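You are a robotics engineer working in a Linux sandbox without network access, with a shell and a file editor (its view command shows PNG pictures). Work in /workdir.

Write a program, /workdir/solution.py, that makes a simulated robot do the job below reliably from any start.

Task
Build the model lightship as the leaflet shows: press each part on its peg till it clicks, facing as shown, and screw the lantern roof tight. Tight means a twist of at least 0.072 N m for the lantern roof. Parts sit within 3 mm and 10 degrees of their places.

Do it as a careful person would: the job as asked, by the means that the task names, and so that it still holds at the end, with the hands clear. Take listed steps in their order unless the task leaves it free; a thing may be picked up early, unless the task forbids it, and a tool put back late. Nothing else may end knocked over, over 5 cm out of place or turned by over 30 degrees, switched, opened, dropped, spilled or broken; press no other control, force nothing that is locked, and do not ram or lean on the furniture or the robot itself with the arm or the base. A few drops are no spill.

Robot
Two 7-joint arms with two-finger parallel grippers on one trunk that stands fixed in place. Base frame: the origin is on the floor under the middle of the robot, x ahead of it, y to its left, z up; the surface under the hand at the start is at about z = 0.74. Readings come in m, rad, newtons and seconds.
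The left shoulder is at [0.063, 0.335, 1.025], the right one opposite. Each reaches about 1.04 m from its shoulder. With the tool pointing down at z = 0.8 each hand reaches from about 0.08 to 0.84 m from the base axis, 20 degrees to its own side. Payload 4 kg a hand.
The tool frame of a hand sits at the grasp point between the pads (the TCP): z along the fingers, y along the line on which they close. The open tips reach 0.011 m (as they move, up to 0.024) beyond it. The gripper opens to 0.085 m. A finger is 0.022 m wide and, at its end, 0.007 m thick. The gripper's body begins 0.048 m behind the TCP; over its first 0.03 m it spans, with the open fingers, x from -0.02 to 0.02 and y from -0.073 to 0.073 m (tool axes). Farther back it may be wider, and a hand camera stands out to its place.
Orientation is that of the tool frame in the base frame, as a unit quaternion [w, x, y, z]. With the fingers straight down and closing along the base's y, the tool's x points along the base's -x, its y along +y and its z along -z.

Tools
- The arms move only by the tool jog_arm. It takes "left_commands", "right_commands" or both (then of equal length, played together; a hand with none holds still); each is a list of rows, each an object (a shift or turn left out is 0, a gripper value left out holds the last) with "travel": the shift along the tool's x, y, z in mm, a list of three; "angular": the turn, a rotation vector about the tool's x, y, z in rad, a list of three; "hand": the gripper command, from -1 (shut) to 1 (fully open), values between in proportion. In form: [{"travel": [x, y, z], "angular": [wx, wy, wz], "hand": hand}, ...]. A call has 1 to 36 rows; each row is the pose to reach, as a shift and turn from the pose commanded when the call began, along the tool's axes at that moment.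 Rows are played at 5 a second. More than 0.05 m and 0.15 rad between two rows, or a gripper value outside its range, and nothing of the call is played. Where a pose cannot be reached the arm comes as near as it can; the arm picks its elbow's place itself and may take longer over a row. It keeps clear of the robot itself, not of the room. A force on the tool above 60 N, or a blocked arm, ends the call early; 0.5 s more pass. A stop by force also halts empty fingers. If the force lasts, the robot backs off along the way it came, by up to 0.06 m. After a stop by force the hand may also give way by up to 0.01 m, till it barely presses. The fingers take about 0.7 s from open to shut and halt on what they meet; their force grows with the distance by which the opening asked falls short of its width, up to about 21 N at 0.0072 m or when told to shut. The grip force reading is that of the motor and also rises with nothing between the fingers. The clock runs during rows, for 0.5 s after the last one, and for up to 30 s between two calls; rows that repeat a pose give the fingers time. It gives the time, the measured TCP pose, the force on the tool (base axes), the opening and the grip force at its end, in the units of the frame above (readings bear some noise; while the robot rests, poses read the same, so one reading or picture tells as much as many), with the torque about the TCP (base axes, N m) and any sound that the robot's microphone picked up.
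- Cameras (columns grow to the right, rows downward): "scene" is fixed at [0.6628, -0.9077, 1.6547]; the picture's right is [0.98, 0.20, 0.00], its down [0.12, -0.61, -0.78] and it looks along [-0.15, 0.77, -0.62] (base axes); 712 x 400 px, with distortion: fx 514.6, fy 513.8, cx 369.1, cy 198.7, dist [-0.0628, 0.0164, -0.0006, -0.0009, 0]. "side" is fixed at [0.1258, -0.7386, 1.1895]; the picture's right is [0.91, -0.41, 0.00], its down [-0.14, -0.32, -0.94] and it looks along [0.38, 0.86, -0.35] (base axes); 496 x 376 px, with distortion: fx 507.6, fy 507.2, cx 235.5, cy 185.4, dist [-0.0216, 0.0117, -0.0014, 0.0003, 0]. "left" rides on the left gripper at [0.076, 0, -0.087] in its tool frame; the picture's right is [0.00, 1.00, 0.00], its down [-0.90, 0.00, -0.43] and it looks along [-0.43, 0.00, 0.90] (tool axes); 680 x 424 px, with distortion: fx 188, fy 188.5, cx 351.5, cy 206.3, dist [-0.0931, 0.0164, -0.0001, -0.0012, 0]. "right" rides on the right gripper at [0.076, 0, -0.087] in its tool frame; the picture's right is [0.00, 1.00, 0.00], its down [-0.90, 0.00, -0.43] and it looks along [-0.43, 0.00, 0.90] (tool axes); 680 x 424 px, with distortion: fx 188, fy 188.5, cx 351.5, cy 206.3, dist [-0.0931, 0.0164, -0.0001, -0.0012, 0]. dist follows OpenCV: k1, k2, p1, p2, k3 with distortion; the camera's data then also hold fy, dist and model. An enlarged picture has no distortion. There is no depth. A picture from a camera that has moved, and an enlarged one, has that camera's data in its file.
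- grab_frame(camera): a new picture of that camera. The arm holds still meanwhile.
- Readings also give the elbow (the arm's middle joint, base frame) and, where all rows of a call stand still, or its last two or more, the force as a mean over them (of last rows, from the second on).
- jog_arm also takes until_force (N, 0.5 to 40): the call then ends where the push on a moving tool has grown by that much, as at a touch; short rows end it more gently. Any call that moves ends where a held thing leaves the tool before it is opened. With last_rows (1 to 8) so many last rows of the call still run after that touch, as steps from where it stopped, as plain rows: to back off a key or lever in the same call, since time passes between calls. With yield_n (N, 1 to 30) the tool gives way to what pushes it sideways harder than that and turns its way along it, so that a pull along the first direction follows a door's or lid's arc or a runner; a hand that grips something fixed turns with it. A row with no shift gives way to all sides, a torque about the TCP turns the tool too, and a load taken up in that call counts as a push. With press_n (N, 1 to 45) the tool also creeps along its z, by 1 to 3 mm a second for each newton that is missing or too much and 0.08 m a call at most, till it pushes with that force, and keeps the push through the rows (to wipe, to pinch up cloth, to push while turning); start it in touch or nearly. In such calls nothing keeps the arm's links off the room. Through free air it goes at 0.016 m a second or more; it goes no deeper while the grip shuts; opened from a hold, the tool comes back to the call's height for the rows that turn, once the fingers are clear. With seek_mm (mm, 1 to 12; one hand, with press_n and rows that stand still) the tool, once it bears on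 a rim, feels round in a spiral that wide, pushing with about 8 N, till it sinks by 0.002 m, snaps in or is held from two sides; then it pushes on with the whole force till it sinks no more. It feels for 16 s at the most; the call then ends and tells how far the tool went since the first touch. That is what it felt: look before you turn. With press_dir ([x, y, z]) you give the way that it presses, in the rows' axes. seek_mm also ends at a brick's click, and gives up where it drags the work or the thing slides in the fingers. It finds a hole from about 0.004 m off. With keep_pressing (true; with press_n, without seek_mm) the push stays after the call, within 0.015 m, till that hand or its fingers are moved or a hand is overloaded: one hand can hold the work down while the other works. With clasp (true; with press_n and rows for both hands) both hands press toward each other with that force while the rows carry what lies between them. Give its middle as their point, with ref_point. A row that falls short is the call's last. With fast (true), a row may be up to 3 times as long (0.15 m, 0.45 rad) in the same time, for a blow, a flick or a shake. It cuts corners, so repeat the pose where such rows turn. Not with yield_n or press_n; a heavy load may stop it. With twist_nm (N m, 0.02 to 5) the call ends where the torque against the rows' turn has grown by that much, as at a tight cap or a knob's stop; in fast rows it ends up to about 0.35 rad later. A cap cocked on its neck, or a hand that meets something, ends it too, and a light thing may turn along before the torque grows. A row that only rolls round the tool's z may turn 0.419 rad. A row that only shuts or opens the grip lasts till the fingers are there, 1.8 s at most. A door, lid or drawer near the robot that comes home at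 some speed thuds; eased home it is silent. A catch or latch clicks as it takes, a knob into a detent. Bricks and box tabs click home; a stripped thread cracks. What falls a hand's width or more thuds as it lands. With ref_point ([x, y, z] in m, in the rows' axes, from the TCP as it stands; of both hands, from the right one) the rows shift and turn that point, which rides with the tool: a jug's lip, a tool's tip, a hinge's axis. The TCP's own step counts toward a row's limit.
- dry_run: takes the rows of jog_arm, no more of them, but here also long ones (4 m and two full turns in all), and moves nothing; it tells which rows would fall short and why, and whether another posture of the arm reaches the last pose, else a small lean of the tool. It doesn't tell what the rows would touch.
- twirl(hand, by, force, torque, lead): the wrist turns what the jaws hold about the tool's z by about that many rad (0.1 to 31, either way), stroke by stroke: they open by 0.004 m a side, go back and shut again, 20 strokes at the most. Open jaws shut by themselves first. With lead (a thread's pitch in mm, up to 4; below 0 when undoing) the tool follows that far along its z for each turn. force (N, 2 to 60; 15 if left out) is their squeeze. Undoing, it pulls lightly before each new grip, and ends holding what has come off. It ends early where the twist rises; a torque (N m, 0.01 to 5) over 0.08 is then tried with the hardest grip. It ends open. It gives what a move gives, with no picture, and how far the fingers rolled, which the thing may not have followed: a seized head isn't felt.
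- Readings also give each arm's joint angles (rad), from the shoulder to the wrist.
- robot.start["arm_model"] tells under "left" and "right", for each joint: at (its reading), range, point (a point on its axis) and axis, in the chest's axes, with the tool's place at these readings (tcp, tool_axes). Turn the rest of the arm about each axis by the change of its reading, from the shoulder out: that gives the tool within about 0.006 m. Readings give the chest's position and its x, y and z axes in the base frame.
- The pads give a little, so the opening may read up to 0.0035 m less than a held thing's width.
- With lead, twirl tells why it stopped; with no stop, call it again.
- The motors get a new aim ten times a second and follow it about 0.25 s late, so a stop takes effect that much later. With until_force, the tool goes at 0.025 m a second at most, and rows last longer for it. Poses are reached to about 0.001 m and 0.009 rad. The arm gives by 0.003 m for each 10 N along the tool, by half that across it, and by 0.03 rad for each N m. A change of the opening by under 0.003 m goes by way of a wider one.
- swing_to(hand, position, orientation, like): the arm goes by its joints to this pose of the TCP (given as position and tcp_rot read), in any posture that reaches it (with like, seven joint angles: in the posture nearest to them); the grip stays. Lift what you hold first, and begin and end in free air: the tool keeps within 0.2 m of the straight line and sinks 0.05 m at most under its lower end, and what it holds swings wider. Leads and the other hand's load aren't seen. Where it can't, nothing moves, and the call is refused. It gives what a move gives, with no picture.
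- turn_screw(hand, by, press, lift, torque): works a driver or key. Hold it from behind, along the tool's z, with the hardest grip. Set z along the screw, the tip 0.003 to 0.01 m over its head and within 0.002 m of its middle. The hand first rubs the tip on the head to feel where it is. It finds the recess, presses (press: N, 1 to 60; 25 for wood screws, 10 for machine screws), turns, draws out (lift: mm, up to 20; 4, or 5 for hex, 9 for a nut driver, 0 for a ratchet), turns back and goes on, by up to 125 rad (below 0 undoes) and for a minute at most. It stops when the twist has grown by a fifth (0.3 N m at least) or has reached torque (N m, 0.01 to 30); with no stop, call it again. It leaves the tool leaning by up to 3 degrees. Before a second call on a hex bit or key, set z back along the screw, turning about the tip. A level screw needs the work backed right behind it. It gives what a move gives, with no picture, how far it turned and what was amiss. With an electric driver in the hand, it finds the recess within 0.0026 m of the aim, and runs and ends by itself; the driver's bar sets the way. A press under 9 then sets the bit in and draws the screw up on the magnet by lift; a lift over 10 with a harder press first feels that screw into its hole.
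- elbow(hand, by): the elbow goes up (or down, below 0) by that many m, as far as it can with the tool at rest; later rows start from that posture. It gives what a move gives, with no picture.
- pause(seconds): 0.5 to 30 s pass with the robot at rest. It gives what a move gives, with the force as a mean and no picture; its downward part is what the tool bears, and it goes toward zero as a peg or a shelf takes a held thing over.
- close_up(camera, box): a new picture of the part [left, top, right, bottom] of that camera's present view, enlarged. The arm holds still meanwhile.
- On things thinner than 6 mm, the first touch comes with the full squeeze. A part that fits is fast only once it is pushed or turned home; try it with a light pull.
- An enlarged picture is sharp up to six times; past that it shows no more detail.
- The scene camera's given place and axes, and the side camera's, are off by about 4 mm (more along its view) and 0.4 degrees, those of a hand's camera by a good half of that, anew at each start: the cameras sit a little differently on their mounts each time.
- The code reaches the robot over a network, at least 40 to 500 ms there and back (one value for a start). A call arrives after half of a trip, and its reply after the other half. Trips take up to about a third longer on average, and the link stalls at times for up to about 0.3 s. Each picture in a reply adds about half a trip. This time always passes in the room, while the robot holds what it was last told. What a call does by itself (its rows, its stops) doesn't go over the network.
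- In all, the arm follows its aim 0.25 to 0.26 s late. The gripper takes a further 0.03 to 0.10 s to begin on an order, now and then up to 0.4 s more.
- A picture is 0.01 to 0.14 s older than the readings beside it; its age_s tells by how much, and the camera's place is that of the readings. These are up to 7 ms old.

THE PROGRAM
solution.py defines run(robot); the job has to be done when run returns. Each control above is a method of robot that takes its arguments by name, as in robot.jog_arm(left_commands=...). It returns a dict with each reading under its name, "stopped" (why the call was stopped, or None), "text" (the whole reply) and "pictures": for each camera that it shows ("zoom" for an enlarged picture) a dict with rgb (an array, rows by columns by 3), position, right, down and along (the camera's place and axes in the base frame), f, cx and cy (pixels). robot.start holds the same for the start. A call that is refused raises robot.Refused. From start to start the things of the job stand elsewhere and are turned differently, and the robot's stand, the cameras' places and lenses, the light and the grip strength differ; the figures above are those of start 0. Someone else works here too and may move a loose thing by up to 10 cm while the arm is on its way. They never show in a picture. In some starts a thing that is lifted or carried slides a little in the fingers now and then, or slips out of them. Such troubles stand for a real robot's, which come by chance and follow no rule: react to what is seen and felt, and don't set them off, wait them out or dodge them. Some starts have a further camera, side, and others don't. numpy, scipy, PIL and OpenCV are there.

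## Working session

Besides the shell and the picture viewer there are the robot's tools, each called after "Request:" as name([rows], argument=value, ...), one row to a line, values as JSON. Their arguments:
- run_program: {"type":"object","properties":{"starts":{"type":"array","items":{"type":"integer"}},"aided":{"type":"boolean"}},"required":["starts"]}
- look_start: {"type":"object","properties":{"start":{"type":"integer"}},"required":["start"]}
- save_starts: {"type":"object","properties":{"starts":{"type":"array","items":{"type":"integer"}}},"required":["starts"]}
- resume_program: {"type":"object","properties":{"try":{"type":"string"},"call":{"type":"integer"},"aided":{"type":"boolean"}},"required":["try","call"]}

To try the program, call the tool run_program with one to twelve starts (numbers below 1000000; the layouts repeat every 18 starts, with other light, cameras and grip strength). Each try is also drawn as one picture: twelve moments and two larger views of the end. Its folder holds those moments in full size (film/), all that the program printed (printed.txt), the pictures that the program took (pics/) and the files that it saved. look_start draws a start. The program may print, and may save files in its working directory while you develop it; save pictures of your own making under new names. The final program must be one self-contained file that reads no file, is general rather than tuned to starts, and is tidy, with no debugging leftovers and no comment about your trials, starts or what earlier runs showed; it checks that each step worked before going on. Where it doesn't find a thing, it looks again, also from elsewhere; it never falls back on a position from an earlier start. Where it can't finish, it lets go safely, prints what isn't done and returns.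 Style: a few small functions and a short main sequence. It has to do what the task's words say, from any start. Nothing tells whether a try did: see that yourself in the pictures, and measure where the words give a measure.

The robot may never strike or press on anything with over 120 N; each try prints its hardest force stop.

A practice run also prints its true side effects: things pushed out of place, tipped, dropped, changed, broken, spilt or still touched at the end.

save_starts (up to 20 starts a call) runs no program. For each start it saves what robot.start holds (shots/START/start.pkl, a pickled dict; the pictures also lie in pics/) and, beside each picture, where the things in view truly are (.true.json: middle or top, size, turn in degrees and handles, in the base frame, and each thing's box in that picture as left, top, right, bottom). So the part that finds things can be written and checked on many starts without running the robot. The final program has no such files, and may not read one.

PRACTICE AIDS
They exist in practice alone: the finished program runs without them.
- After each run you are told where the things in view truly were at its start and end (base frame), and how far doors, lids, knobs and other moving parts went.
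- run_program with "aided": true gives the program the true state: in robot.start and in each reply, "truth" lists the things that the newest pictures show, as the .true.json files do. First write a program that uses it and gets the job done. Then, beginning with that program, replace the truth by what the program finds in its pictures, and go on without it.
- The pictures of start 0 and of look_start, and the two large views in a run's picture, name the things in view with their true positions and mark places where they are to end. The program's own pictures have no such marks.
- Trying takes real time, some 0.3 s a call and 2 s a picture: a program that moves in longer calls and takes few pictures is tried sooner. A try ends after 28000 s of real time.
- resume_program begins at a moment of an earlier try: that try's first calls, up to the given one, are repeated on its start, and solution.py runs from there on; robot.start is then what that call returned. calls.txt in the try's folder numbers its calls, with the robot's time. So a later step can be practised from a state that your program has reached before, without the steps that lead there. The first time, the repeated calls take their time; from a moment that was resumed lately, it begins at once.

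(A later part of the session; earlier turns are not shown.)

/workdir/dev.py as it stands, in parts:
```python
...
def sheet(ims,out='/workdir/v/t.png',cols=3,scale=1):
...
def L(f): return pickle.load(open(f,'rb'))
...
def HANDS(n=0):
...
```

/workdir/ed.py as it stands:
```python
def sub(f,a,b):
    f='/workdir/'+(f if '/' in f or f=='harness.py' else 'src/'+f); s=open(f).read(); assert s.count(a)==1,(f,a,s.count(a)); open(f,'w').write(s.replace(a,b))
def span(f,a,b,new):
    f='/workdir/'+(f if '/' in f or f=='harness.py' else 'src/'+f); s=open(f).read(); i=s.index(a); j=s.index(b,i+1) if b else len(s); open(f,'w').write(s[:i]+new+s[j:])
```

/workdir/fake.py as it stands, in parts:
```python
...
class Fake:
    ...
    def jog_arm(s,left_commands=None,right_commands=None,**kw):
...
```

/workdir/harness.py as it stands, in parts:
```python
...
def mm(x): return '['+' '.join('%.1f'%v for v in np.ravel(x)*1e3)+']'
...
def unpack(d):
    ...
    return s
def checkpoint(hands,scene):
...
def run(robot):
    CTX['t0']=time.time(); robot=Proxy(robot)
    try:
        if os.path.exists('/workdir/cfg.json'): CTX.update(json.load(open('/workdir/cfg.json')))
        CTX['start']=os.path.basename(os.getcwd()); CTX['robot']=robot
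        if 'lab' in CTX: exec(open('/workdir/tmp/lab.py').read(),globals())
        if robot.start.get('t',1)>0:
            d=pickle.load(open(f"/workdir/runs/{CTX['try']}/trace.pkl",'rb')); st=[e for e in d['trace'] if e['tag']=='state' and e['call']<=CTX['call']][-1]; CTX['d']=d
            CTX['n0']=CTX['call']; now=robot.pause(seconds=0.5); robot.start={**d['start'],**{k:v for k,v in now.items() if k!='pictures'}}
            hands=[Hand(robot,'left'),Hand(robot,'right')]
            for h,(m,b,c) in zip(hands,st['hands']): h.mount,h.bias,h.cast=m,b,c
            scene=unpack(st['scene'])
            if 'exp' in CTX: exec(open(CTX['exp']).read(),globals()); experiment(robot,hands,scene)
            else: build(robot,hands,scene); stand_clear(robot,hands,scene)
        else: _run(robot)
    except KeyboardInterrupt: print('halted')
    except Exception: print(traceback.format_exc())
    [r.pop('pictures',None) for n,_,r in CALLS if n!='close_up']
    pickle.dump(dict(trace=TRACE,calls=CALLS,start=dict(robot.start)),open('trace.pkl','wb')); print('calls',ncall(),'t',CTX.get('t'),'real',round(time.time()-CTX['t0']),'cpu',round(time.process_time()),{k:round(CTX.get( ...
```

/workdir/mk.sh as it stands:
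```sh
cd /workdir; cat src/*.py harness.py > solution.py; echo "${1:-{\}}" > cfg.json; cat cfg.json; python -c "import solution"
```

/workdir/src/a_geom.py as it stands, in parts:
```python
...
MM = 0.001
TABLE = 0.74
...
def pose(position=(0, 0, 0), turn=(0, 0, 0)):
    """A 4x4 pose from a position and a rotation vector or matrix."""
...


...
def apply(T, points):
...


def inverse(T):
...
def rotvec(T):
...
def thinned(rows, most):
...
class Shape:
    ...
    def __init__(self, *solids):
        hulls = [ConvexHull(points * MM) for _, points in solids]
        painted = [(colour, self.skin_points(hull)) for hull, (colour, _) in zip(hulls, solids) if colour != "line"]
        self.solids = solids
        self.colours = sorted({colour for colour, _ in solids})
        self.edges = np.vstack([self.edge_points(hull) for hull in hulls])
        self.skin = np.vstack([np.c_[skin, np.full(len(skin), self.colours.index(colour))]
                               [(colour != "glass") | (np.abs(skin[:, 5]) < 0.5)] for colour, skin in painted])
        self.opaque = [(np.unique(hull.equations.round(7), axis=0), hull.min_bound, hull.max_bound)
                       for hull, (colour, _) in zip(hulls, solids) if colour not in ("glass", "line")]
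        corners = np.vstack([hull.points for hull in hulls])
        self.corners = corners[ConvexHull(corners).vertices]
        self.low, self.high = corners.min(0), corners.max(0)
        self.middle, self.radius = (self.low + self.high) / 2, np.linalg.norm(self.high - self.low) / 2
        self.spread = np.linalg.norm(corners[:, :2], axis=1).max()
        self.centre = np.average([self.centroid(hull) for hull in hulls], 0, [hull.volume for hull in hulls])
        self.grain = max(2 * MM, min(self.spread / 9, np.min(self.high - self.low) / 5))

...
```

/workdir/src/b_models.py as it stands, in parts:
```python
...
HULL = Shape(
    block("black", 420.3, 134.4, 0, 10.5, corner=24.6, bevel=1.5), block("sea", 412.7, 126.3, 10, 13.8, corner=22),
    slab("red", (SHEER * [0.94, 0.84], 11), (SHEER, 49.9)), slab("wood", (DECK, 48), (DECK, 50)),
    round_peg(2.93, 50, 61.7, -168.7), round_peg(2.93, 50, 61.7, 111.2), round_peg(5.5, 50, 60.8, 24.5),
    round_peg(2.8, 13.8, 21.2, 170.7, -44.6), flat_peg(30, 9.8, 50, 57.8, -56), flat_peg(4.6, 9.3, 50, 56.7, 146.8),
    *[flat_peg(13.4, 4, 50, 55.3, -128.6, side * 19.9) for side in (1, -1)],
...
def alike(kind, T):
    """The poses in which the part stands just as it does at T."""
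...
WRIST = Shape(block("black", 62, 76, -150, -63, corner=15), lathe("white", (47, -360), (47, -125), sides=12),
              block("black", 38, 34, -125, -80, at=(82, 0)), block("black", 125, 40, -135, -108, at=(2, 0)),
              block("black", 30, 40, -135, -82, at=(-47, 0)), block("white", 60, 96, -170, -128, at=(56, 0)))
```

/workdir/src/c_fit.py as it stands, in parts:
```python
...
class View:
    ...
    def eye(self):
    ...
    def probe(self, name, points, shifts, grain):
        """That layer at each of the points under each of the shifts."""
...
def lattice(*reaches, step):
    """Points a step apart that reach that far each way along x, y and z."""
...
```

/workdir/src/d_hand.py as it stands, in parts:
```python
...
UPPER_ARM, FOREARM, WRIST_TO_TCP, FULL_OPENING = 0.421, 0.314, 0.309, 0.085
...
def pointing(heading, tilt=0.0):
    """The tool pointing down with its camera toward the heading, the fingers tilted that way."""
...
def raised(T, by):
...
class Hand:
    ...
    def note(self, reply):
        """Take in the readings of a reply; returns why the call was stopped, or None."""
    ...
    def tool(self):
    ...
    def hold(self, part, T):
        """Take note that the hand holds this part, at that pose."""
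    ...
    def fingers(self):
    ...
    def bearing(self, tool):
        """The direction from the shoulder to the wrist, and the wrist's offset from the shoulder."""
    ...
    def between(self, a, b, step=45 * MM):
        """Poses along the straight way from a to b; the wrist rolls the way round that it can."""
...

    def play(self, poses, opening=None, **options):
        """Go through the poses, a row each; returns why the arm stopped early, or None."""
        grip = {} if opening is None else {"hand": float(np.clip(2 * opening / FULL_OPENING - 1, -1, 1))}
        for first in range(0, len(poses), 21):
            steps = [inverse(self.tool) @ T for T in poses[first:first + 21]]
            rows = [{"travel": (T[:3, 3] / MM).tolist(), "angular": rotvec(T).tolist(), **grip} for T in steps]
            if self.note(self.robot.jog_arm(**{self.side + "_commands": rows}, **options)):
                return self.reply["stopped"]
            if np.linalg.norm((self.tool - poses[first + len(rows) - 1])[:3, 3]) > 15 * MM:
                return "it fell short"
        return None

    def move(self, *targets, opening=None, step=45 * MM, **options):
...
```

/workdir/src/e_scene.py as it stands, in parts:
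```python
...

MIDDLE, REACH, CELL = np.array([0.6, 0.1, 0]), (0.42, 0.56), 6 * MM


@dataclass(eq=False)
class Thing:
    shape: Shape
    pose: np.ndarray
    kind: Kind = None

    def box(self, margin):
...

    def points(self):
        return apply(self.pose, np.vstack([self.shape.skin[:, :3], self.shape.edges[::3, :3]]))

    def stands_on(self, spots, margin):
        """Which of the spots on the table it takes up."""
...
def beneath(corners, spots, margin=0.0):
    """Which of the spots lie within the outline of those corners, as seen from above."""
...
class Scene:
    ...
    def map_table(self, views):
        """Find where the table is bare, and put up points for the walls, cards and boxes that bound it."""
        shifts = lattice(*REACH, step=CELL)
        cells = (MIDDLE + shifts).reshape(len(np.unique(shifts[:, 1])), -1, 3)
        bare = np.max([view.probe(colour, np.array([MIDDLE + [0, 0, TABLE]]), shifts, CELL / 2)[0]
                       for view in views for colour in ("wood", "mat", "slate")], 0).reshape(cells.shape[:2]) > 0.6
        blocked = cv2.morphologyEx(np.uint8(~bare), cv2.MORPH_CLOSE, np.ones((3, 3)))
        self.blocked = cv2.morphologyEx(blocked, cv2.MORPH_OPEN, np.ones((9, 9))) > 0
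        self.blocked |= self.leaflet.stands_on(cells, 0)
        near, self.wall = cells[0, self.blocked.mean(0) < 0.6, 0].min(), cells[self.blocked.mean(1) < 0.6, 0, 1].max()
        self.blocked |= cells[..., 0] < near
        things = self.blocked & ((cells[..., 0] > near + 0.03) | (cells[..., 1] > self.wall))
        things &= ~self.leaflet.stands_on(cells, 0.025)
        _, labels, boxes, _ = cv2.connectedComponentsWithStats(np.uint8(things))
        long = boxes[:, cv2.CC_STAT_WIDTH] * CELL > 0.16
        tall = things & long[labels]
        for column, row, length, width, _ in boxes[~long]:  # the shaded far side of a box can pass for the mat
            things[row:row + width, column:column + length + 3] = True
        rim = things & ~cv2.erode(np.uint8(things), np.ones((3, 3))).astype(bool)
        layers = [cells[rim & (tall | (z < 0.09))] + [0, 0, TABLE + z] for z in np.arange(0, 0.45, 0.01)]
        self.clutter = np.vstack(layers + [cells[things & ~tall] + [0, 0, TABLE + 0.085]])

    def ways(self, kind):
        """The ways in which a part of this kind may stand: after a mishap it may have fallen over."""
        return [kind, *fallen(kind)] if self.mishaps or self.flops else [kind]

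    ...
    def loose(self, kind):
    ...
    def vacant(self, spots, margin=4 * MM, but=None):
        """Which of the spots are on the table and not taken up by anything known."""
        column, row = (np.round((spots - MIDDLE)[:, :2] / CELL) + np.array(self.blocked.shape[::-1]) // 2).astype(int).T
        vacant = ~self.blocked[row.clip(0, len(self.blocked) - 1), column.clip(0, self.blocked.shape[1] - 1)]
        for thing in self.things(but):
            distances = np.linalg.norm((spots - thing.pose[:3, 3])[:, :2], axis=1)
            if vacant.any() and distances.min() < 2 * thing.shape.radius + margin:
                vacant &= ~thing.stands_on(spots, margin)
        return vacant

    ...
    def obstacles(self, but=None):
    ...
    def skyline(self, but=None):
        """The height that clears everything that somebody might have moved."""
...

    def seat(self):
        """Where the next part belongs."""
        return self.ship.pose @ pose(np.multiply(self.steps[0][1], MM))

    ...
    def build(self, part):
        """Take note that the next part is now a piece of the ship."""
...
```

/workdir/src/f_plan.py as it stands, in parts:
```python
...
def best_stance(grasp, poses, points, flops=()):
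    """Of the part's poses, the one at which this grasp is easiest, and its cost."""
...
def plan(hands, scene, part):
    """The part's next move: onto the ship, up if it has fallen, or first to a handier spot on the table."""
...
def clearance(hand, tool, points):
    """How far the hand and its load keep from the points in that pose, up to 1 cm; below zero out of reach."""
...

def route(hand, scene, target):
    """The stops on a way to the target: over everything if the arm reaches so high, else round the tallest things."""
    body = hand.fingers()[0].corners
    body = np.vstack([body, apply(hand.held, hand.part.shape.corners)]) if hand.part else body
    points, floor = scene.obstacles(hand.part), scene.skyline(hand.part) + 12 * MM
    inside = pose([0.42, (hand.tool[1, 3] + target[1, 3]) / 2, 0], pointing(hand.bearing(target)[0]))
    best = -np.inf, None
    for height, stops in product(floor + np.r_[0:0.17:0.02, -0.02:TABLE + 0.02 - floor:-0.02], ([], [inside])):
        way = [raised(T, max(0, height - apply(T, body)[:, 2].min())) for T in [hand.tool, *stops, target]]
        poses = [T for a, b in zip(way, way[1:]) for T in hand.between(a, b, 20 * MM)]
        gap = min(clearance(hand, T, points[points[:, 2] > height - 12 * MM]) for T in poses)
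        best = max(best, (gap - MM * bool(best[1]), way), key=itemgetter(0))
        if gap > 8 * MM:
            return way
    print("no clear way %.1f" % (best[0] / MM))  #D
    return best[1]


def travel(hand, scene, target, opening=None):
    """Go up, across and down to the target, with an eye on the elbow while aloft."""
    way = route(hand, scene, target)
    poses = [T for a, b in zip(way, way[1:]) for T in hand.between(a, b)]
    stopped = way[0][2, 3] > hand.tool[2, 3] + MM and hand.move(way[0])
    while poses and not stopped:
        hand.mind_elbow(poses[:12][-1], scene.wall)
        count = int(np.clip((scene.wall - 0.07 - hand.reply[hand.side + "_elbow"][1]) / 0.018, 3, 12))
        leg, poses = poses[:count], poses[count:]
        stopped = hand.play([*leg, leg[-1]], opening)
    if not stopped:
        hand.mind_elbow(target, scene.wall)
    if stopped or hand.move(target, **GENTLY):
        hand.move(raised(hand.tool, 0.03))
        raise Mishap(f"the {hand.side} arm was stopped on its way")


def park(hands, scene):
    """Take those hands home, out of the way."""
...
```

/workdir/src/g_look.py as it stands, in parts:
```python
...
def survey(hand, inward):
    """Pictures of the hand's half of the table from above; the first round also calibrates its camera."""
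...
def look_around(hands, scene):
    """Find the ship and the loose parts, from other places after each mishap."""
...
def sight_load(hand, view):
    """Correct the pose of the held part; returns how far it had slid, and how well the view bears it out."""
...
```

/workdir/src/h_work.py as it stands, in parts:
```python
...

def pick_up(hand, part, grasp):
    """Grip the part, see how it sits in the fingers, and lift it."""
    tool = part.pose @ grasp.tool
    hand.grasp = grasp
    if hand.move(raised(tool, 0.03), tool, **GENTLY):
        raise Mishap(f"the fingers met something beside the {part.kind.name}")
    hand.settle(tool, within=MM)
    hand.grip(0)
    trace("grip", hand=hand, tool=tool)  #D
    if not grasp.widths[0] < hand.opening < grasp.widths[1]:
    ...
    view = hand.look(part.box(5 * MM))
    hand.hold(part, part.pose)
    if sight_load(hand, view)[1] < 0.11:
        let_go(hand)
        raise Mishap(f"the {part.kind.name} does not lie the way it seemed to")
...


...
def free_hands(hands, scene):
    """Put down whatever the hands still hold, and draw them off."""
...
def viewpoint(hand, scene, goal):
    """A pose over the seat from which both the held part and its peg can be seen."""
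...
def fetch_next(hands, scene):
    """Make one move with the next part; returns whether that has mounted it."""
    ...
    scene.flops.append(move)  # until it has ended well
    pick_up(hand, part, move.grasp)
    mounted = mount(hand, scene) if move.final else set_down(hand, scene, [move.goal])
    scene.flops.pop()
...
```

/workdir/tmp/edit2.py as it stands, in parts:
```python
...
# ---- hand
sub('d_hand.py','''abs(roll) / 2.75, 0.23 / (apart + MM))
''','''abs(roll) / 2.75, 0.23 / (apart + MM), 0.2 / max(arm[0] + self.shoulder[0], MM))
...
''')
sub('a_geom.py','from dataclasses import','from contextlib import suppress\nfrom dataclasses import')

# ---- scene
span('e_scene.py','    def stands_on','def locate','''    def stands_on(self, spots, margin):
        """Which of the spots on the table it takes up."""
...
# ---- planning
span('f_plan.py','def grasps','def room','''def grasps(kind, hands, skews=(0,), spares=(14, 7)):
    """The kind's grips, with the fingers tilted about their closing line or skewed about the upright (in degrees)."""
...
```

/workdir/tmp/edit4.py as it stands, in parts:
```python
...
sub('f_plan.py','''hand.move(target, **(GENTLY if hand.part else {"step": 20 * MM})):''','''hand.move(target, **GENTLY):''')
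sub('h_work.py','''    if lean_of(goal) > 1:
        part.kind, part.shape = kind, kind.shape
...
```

```bash
cd /workdir && rm -rf src_old6 && cp -r src src_old6 && cat > tmp/ed1.py <<'E'
from ed import *
span('f_plan.py','def route(hand','def travel','''def high_way(hand, scene, target):
    """The poses on a way to the target: over everything if the arm reaches so high, else round the tallest things."""
    body = hand.fingers()[0].corners
    body = np.vstack([body, apply(hand.held, hand.part.shape.corners)]) if hand.part else body
    points, floor = scene.obstacles(hand.part), scene.skyline(hand.part) + 12 * MM
    inside = pose([0.42, (hand.tool[1, 3] + target[1, 3]) / 2, 0], pointing(hand.bearing(target)[0]))
    best = -np.inf, None
    for height, stops in product(floor + np.r_[0:0.17:0.02, -0.02:TABLE + 0.02 - floor:-0.02], ([], [inside])):
        stops = [raised(T, max(0, height - apply(T, body)[:, 2].min())) for T in [hand.tool, *stops, target]]
        gap = min(clearance(hand, T, points[points[:, 2] > height - 12 * MM]) for T in hand.through(stops, 20 * MM))
        best = max(best, (gap - MM * bool(best[1]), stops), key=itemgetter(0))
        if gap > 8 * MM:
            return hand.through(stops)
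    print("no clear way %.1f" % (best[0] / MM))  #D
    return hand.through(best[1])


def skimming(way, body, relief):
    """The way with its poses so high that the body just passes over the relief; its ends get no lower."""
    heights = np.array([T[2, 3] + (relief[cell_of(p)] - p[:, 2]).max() + 12 * MM for T in way for p in [apply(T, body)]])
    heights[[0, -1]] = np.maximum(heights[[0, -1]], [way[0][2, 3], way[-1][2, 3]])
    apart = np.abs(np.subtract.outer(range(len(way)), range(len(way))))
    return [raised(T, z - T[2, 3]) for T, z in zip(way, (heights - 20 * MM * (apart - 1).clip(0)).max(1))]


def low_way(hand, scene, target):
    """The poses on a way along which a part that slipped would fall little, and away from the edges and the ship."""
    body = np.vstack([thinned(shape.skin[:, :3], 700) for shape in (hand.fingers()[0], WRIST)]
                     + [apply(hand.held, thinned(hand.part.points(np.eye(4)), 400))])
    relief, leeway_left, start = scene.relief(hand.part), scene.distances_to_trouble(), hand.tool
    turns, ends, ways = hand.between(start, target, 10 * MM), np.array([start[:3, 3], target[:3, 3]]), []
    for spot in ends.mean(0) + lattice(0.16, 0.16, step=0.04):
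        before, after = np.linalg.norm(ends - spot, axis=1)
        stop = pose(spot, turns[int(before / (before + after + MM) * len(turns))][:3, :3])
        way = skimming(hand.through([start, stop, target], 20 * MM), body, relief)
        feet = np.array([apply(T @ hand.held, hand.part.shape.low * [0, 0, 1]) for T in [start, *way]])
        falls = feet[1:, 2] - TABLE
        risks = 2 * falls + np.exp(-leeway_left[cell_of(feet[1:])] / (0.01 + 0.5 * falls.clip(0)))
        ways.append((risks @ np.linalg.norm(np.diff(feet, axis=0), axis=1), way))
    points = scene.obstacles(hand.part)
    enough = min(9 * MM, clearance(hand, raised(start, 0.03), points), clearance(hand, target, points)) - MM
    for _, way in sorted(ways, key=itemgetter(0))[:20]:
        if all(clearance(hand, T, points) > max(enough, 2 * MM) for T in way):
            return way
    return high_way(hand, scene, target)


''')
sub('f_plan.py','''    way = route(hand, scene, target)
    poses = [T for a, b in zip(way, way[1:]) for T in hand.between(a, b)]
    stopped = way[0][2, 3] > hand.tool[2, 3] + MM and hand.move(way[0])
''','''    first, *poses = (low_way if hand.part else high_way)(hand, scene, target)
    stopped = first[2, 3] > hand.tool[2, 3] + MM and hand.move(first)
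''')
sub('d_hand.py','''    def play(self''','''    def through(self, stops, step=45 * MM):
        """Poses along the way from the first of the stops through the others."""
        return [stops[0], *(T for a, b in zip(stops, stops[1:]) for T in self.between(a, b, step))]

    def play(self''')
sub('e_scene.py','''    def points(self):
        return apply(self.pose, np.vstack([self.shape.skin[:, :3], self.shape.edges[::3, :3]]))
''','''    def points(self):
        return apply(self.pose, self.shape.cloud)
''')
sub('a_geom.py','''        self.opaque = [''','''        self.cloud = np.vstack([self.skin[:, :3], self.edges[::3, :3]])
        self.opaque = [''')
sub('f_plan.py','hand.part.points(np.eye(4))','hand.part.shape.cloud')
sub('e_scene.py','''MIDDLE, REACH, CELL = np.array([0.6, 0.1, 0]), (0.42, 0.56), 6 * MM
''','''MIDDLE, REACH, CELL = np.array([0.6, 0.1, 0]), (0.42, 0.56), 6 * MM
CELLS = MIDDLE + lattice(*REACH, step=CELL).reshape(2 * int(REACH[1] // CELL) + 1, -1, 3)


def cell_of(spots):
    """The rows and columns of the spots on the map of the table."""
    places = np.round((spots - CELLS[0, 0])[:, 1::-1] / CELL).astype(int)
    return tuple(places.clip(0, np.subtract(CELLS.shape[:2], 1)).T)
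''')
span('e_scene.py','        shifts = lattice(*REACH, step=CELL)','    def ways(self','''        middle, shifts = np.array([MIDDLE + [0, 0, TABLE]]), (CELLS - MIDDLE).reshape(-1, 3)
        bare = np.max([view.probe(colour, middle, shifts, CELL / 2)[0]
                       for view in views for colour in ("wood", "mat", "slate")], 0).reshape(CELLS.shape[:2]) > 0.6
        blocked = cv2.morphologyEx(np.uint8(~bare), cv2.MORPH_CLOSE, np.ones((3, 3)))
        self.blocked = cv2.morphologyEx(blocked, cv2.MORPH_OPEN, np.ones((9, 9))) > 0
        self.blocked |= self.leaflet.stands_on(CELLS, 0)
        near, self.wall = CELLS[0, self.blocked.mean(0) < 0.6, 0].min(), CELLS[self.blocked.mean(1) < 0.6, 0, 1].max()
        self.blocked |= CELLS[..., 0] < near
        things = self.blocked & ((CELLS[..., 0] > near + 0.03) | (CELLS[..., 1] > self.wall))
        things &= ~self.leaflet.stands_on(CELLS, 0.025)
        _, labels, boxes, _ = cv2.connectedComponentsWithStats(np.uint8(things))
        long = boxes[:, cv2.CC_STAT_WIDTH] * CELL > 0.16
        tall = things & long[labels]
        for column, row, length, width, _ in boxes[~long]:  # the shaded far side of a box can pass for the mat
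            things[row:row + width, column:column + length + 3] = True
        rim = things & ~cv2.erode(np.uint8(things), np.ones((3, 3))).astype(bool)
        layers = [CELLS[rim & (tall | (z < 0.09))] + [0, 0, TABLE + z] for z in np.arange(0, 0.45, 0.01)]
        self.clutter = np.vstack(layers + [CELLS[things & ~tall] + [0, 0, TABLE + 0.085]])

''')
sub('e_scene.py','''        column, row = (np.round((spots - MIDDLE)[:, :2] / CELL) + np.array(self.blocked.shape[::-1]) // 2).astype(int).T
        vacant = ~self.blocked[row.clip(0, len(self.blocked) - 1), column.clip(0, self.blocked.shape[1] - 1)]
''','''        vacant = ~self.blocked[cell_of(spots)]
''')
sub('e_scene.py','''    def seat(self):''','''    def relief(self, but):
        """For each cell of the map, how high the ship and the other parts reach within two cells of it."""
        tops = np.full(CELLS.shape[:2], TABLE)
        for points in (thing.points() for thing in [self.ship, *self.parts, *self.racks] if thing is not but):
            np.maximum.at(tops, cell_of(points), points[:, 2])
        return cv2.dilate(tops, np.ones((5, 5)))

    def margins(self):
        """For each cell of the map, how far it is from the ship and from where the bare table ends."""
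        return CELL * cv2.distanceTransform(np.uint8(~self.blocked & ~self.ship.stands_on(CELLS, 0)), cv2.DIST_L2, 5)

    def seat(self):''')
sub('f_plan.py','relief, leeway_left, start = scene.relief(hand.part), scene.distances_to_trouble(), hand.tool','relief, margins, start = scene.relief(hand.part), scene.margins(), hand.tool')
sub('f_plan.py','leeway_left[','margins[')
E
PYTHONPATH=. python tmp/ed1.py; cat > tmp/x3.py <<'E'
exec(open('dev.py').read())
hands=HANDS(); print(CELLS.shape)
ims=[]
for n in map(int,sys.argv[1:]):
    sc=unpack(L(f'tmp/found{n}.pkl')); assert sc.blocked.shape==CELLS.shape[:2]
    K=5; im=cv2.resize(np.uint8(np.dstack([(sc.relief(None)-TABLE)*2000+30]*3).clip(0,255))|np.uint8(sc.blocked[...,None]*[80,0,0]),None,fx=K,fy=K,interpolation=0)
    hw=high_way
    def high_way(*a): print('  HIGH'); return hw(*a)
    while sc.steps:
        m=min([plan(hands,sc,p) for p in sc.loose(sc.steps[0][0])],key=attrgetter('cost')); h=m.grasp.hand; p=m.part; p.pose=m.start
        h.reading=m.start@m.grasp.tool; h.opening=m.grasp.widths[0]/.65; h.grasp=m.grasp; h.hold(p,p.pose); h.reading=raised(h.reading,.02)
        tg=viewpoint(h,sc,m.goal) if m.final else raised(m.goal,.05)@inverse(h.held)
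        t0=time.time(); way=low_way(h,sc,tg); F=np.array([(T@h.held)[:3,3] for T in way])
        print(n,p.kind.name,'%.1fs'%(time.time()-t0),len(way),' '.join('%.0f'%(1e3*(z-TABLE)) for z in F[:,2]),'| step %.0f'%(1e3*np.linalg.norm(np.diff([T[:3,3] for T in way],axis=0),axis=1).max()))
        px=((F[:,:2]-CELLS[0,0,:2])/CELL+.5)*K
        cv2.polylines(im,[np.int32(px)],False,tuple(int(c) for c in np.random.randint(60,255,3)),2)
        h.part=None
        if m.final: sc.build(p)
        else: p.pose=m.goal
    high_way=hw; ims.append(im[130:-20,:520].transpose(1,0,2)[::-1,::-1])
sheet(ims,cols=2,scale=.8)
E
export OMP_NUM_THREADS=1 OPENBLAS_NUM_THREADS=1; time python tmp/x3.py 15 16
```

```text
(187, 139, 3)
15 windlass 1.9s 27 20 20 12 12 12 12 31 31 31 31 31 31 12 12 12 25 44 44 44 45 45 45 62 62 69 89 89 | step 28
15 deckhouse 1.5s 32 20 20 12 12 12 12 12 26 26 26 26 26 42 62 62 65 67 67 69 69 74 74 74 74 73 70 70 70 70 70 78 78 | step 22
15 ventilator 0.6s 12 29 34 40 45 50 62 69 69 69 69 77 77 | step 19
15 ventilator 0.6s 14 21 21 26 31 51 51 62 62 62 69 69 69 77 77 | step 21
15 lifeboat 0.5s 19 20 20 12 12 12 12 12 12 12 22 42 62 70 74 74 74 74 87 87 | step 23
15 lifeboat 0.6s 24 20 20 12 12 12 12 12 12 12 12 12 12 12 12 12 12 22 41 61 62 64 67 87 87 | step 23
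15 fog horn 0.7s 16 20 20 12 12 12 12 15 35 40 40 50 64 84 90 98 98 | step 26
15 funnel 0.5s 11 20 20 26 46 62 77 97 113 115 115 115 | step 23
15 wheelhouse 0.3s 16 20 20 12 12 12 12 12 12 27 47 67 87 106 126 126 126 | step 28
15 light tower 0.7s 23 20 20 12 12 12 12 12 12 12 12 12 12 12 12 12 12 22 42 62 62 73 93 93 | step 28
15 railed gallery 0.5s 21 26 36 36 36 44 44 44 44 44 44 40 29 49 69 89 109 129 149 169 189 189 | step 27
15 beacon lens 0.6s 18 20 20 12 12 12 12 12 20 40 60 80 100 120 140 160 169 189 189 | step 26
15 lantern sleeve 0.2s 24 20 20 12 12 12 12 12 12 12 12 12 12 12 14 34 54 74 94 114 134 154 169 177 177 | step 27
15 lantern roof 0.5s 17 27 44 44 44 44 44 44 44 60 80 100 120 140 160 169 189 189 | step 26
15 buoy 0.4s 11 20 20 12 12 12 12 18 28 38 58 58 | step 27
15 mast 1.0s 33 26 26 18 12 12 12 12 12 12 12 12 12 12 12 12 12 12 12 12 12 12 12 12 12 12 12 23 42 62 77 77 94 94 | step 28
15 mast 0.6s 21 26 26 18 18 12 12 12 12 12 12 12 12 12 12 22 42 62 79 79 94 94 | step 27
16 windlass 1.6s 33 20 24 27 27 43 63 70 70 70 70 62 46 46 28 28 28 28 25 13 27 30 30 50 54 54 54 54 62 62 68 74 89 89 | step 28
16 deckhouse 0.5s 15 24 44 44 44 44 44 40 36 42 62 62 70 70 78 78 | step 28
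16 ventilator 0.9s 22 27 27 12 14 14 14 13 12 12 19 24 36 36 36 36 50 62 69 69 69 77 77 | step 25
16 ventilator 1.1s 27 20 20 12 12 12 12 12 12 12 12 12 12 12 12 23 43 54 54 54 54 54 54 62 62 69 77 77 | step 25
16 lifeboat 0.4s 11 20 20 12 22 42 62 72 72 74 87 87 | step 28
16 lifeboat 0.4s 14 41 41 41 35 34 14 17 21 39 59 62 67 87 87 | step 26
16 fog horn 0.7s 18 20 20 12 12 12 12 12 12 12 12 15 35 55 75 84 90 98 98 | step 27
16 funnel 0.8s 18 20 20 23 23 23 12 12 30 30 30 27 42 62 73 93 113 115 115 | step 27
16 wheelhouse 0.4s 24 20 20 12 22 22 22 17 12 12 12 12 12 12 12 12 26 46 66 86 106 126 126 126 126 | step 27
16 light tower 0.9s 22 20 20 12 12 12 12 12 12 12 12 12 23 36 36 36 36 42 62 62 73 93 93 | step 26
16 railed gallery 0.6s 25 20 20 12 12 12 12 12 12 12 12 12 12 12 12 23 36 49 69 89 109 129 149 169 189 189 | step 27
16 beacon lens 0.6s 17 20 34 37 37 37 29 27 42 62 82 102 122 142 160 169 189 189 | step 25
16 lantern sleeve 0.4s 19 20 20 12 12 12 19 26 26 26 43 63 83 103 123 143 158 169 177 177 | step 27
16 lantern roof 0.4s 13 20 20 30 43 63 83 103 123 143 162 169 189 189 | step 24
16 buoy 0.5s 16 20 20 12 12 12 12 12 12 12 12 12 22 29 38 58 58 | step 26
16 mast 0.9s 28 26 28 48 48 57 57 57 37 17 12 12 12 12 12 12 12 12 12 23 26 42 62 64 84 84 84 94 94 | step 28
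16 mast 0.6s 20 26 26 18 18 12 12 12 12 12 12 12 12 12 22 42 62 77 77 94 94 | step 27
real	0m31.249s
user	0m30.019s
sys	0m1.182s
```

View /workdir/v/t.png

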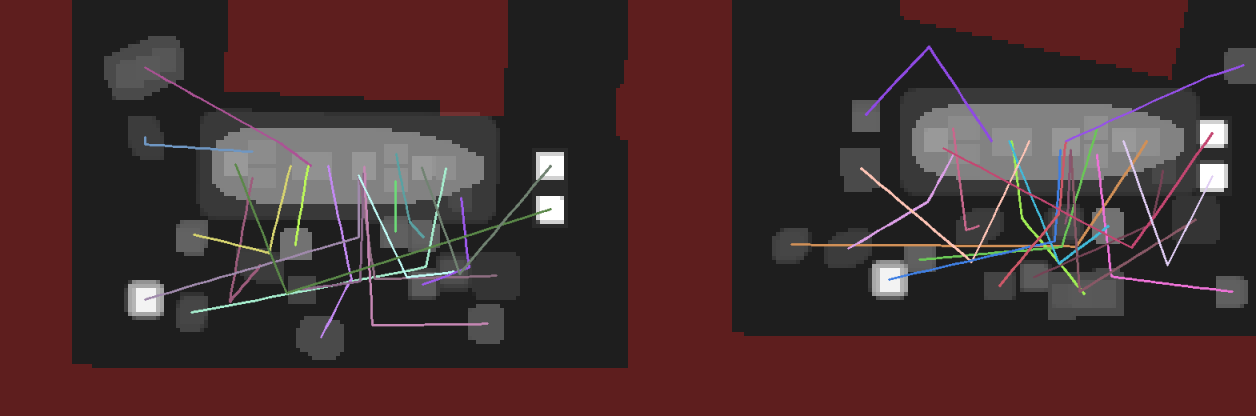

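```bash
cd /workdir && cat > tmp/ed1.py <<'E'
from ed import *
span('e_scene.py','    def margins(self','    def seat(self','''    def margins(self):
        """For each cell of the map, how far it is from the ship, the room behind it and the end of the bare table."""
        hull = apply(self.ship.pose, HULL.corners)
        awkward = self.blocked | beneath(np.vstack([hull, hull + [0.2, 0, 0]]), CELLS)
        return CELL * cv2.distanceTransform(np.uint8(~awkward), cv2.DIST_L2, 5)

''')
sub('h_work.py','''    if sight_load(hand, view)[1] < 0.11:
''','''    if sight_load(hand, view)[1] < least_likeness:
''')
sub('h_work.py','def pick_up(hand, part, grasp):','def pick_up(hand, part, grasp, least_likeness):')
sub('h_work.py','    pick_up(hand, part, move.grasp)\n','    pick_up(hand, part, move.grasp, 0.11 * move.final)\n')
sub('harness.py',"open('/workdir/tmp/lab.py')","open(CTX.get('labfile','/workdir/tmp/lab.py'))")
E
PYTHONPATH=. python tmp/ed1.py; cat > tmp/lab2.py <<'E'
# landing lab: let go of every part somewhere on its way, note where it lands, survey at the end
RNG=np.random.default_rng(int(time.time()*1e3)%10**6)
def truths(side):
    r=CTX['robot'].grab_frame(camera=side); return r.get('truth') or []
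def mount(hand,scene):
    part=hand.part; cost,stance=best_stance(hand.grasp,alike(part.kind,scene.seat()),scene.obstacles(part))
    first,*way=low_way(hand,scene,viewpoint(hand,scene,stance))
    if first[2,3]>hand.tool[2,3]+MM: hand.move(first)
    k=int(RNG.integers(max(len(way)-8,0) if RNG.random()<.75 else 0,len(way))); poses=(way+[way[-1]]*3)[:k+3]
    if len(poses)>30: hand.play(poses[:-12]); k-=len(poses)-12; poses=poses[-12:]
    wide=2*(hand.opening+.012)/FULL_OPENING-1; at=(poses[max(k-1,0)]@hand.held)[:3,3]
    rows=[{"travel":(T[:3,3]/MM).tolist(),"angular":rotvec(T).tolist(),**({'hand':float(wide)} if i>=k else {})} for i,T in enumerate(inverse(hand.tool)@P for P in poses)]
    hand.part=hand.grasp=None; hand.note(hand.robot.jog_arm(**{hand.side+'_commands':rows}))
    hand.move(raised(hand.tool,max(1.0-hand.tool[2,3],.03)))
    tr=[t for t in truths(hand.side) if t['name'].endswith(part.kind.name) and not any(np.linalg.norm(t['centre'][:2]-apply(p.pose,p.shape.middle)[:2])<.008 for p in scene.parts if p is not part and p.kind is part.kind)]
    S=inverse(scene.ship.pose); a=apply(S,at)
    print('DROP',part.kind.name,'at',mm(a),'->',[(mm(apply(S,t['centre'])),'tilt',t['tilt'],'d',mm(np.linalg.norm((t['centre']-at)[:2]))) for t in tr])
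    scene.build(part); return True
def build(robot,hands,scene):
    look_around(hands,scene); checkpoint(hands,scene)
    while scene.steps and time.time()-CTX['t0']<CTX.get('cap',1e9):
        n=len(scene.steps)
        try:
            for _ in range(3):
                if len(scene.steps)==n: fetch_next(hands,scene)
        except (Mishap,robot.Refused) as e:
            print('SKIP',e); scene.flops=[]
            with suppress(Mishap): free_hands(hands,scene)
        if len(scene.steps)==n:
            c=scene.loose(scene.steps[0][0])
            if c: scene.build(c[0])
            else: scene.steps.pop(0)
    park(hands,scene)
    for h in hands: survey(h,.025)
E
bash mk.sh '{"lab":1,"labfile":"/workdir/tmp/lab2.py","cap":900}'
```

```text
{"lab":1,"labfile":"/workdir/tmp/lab2.py","cap":900}
```

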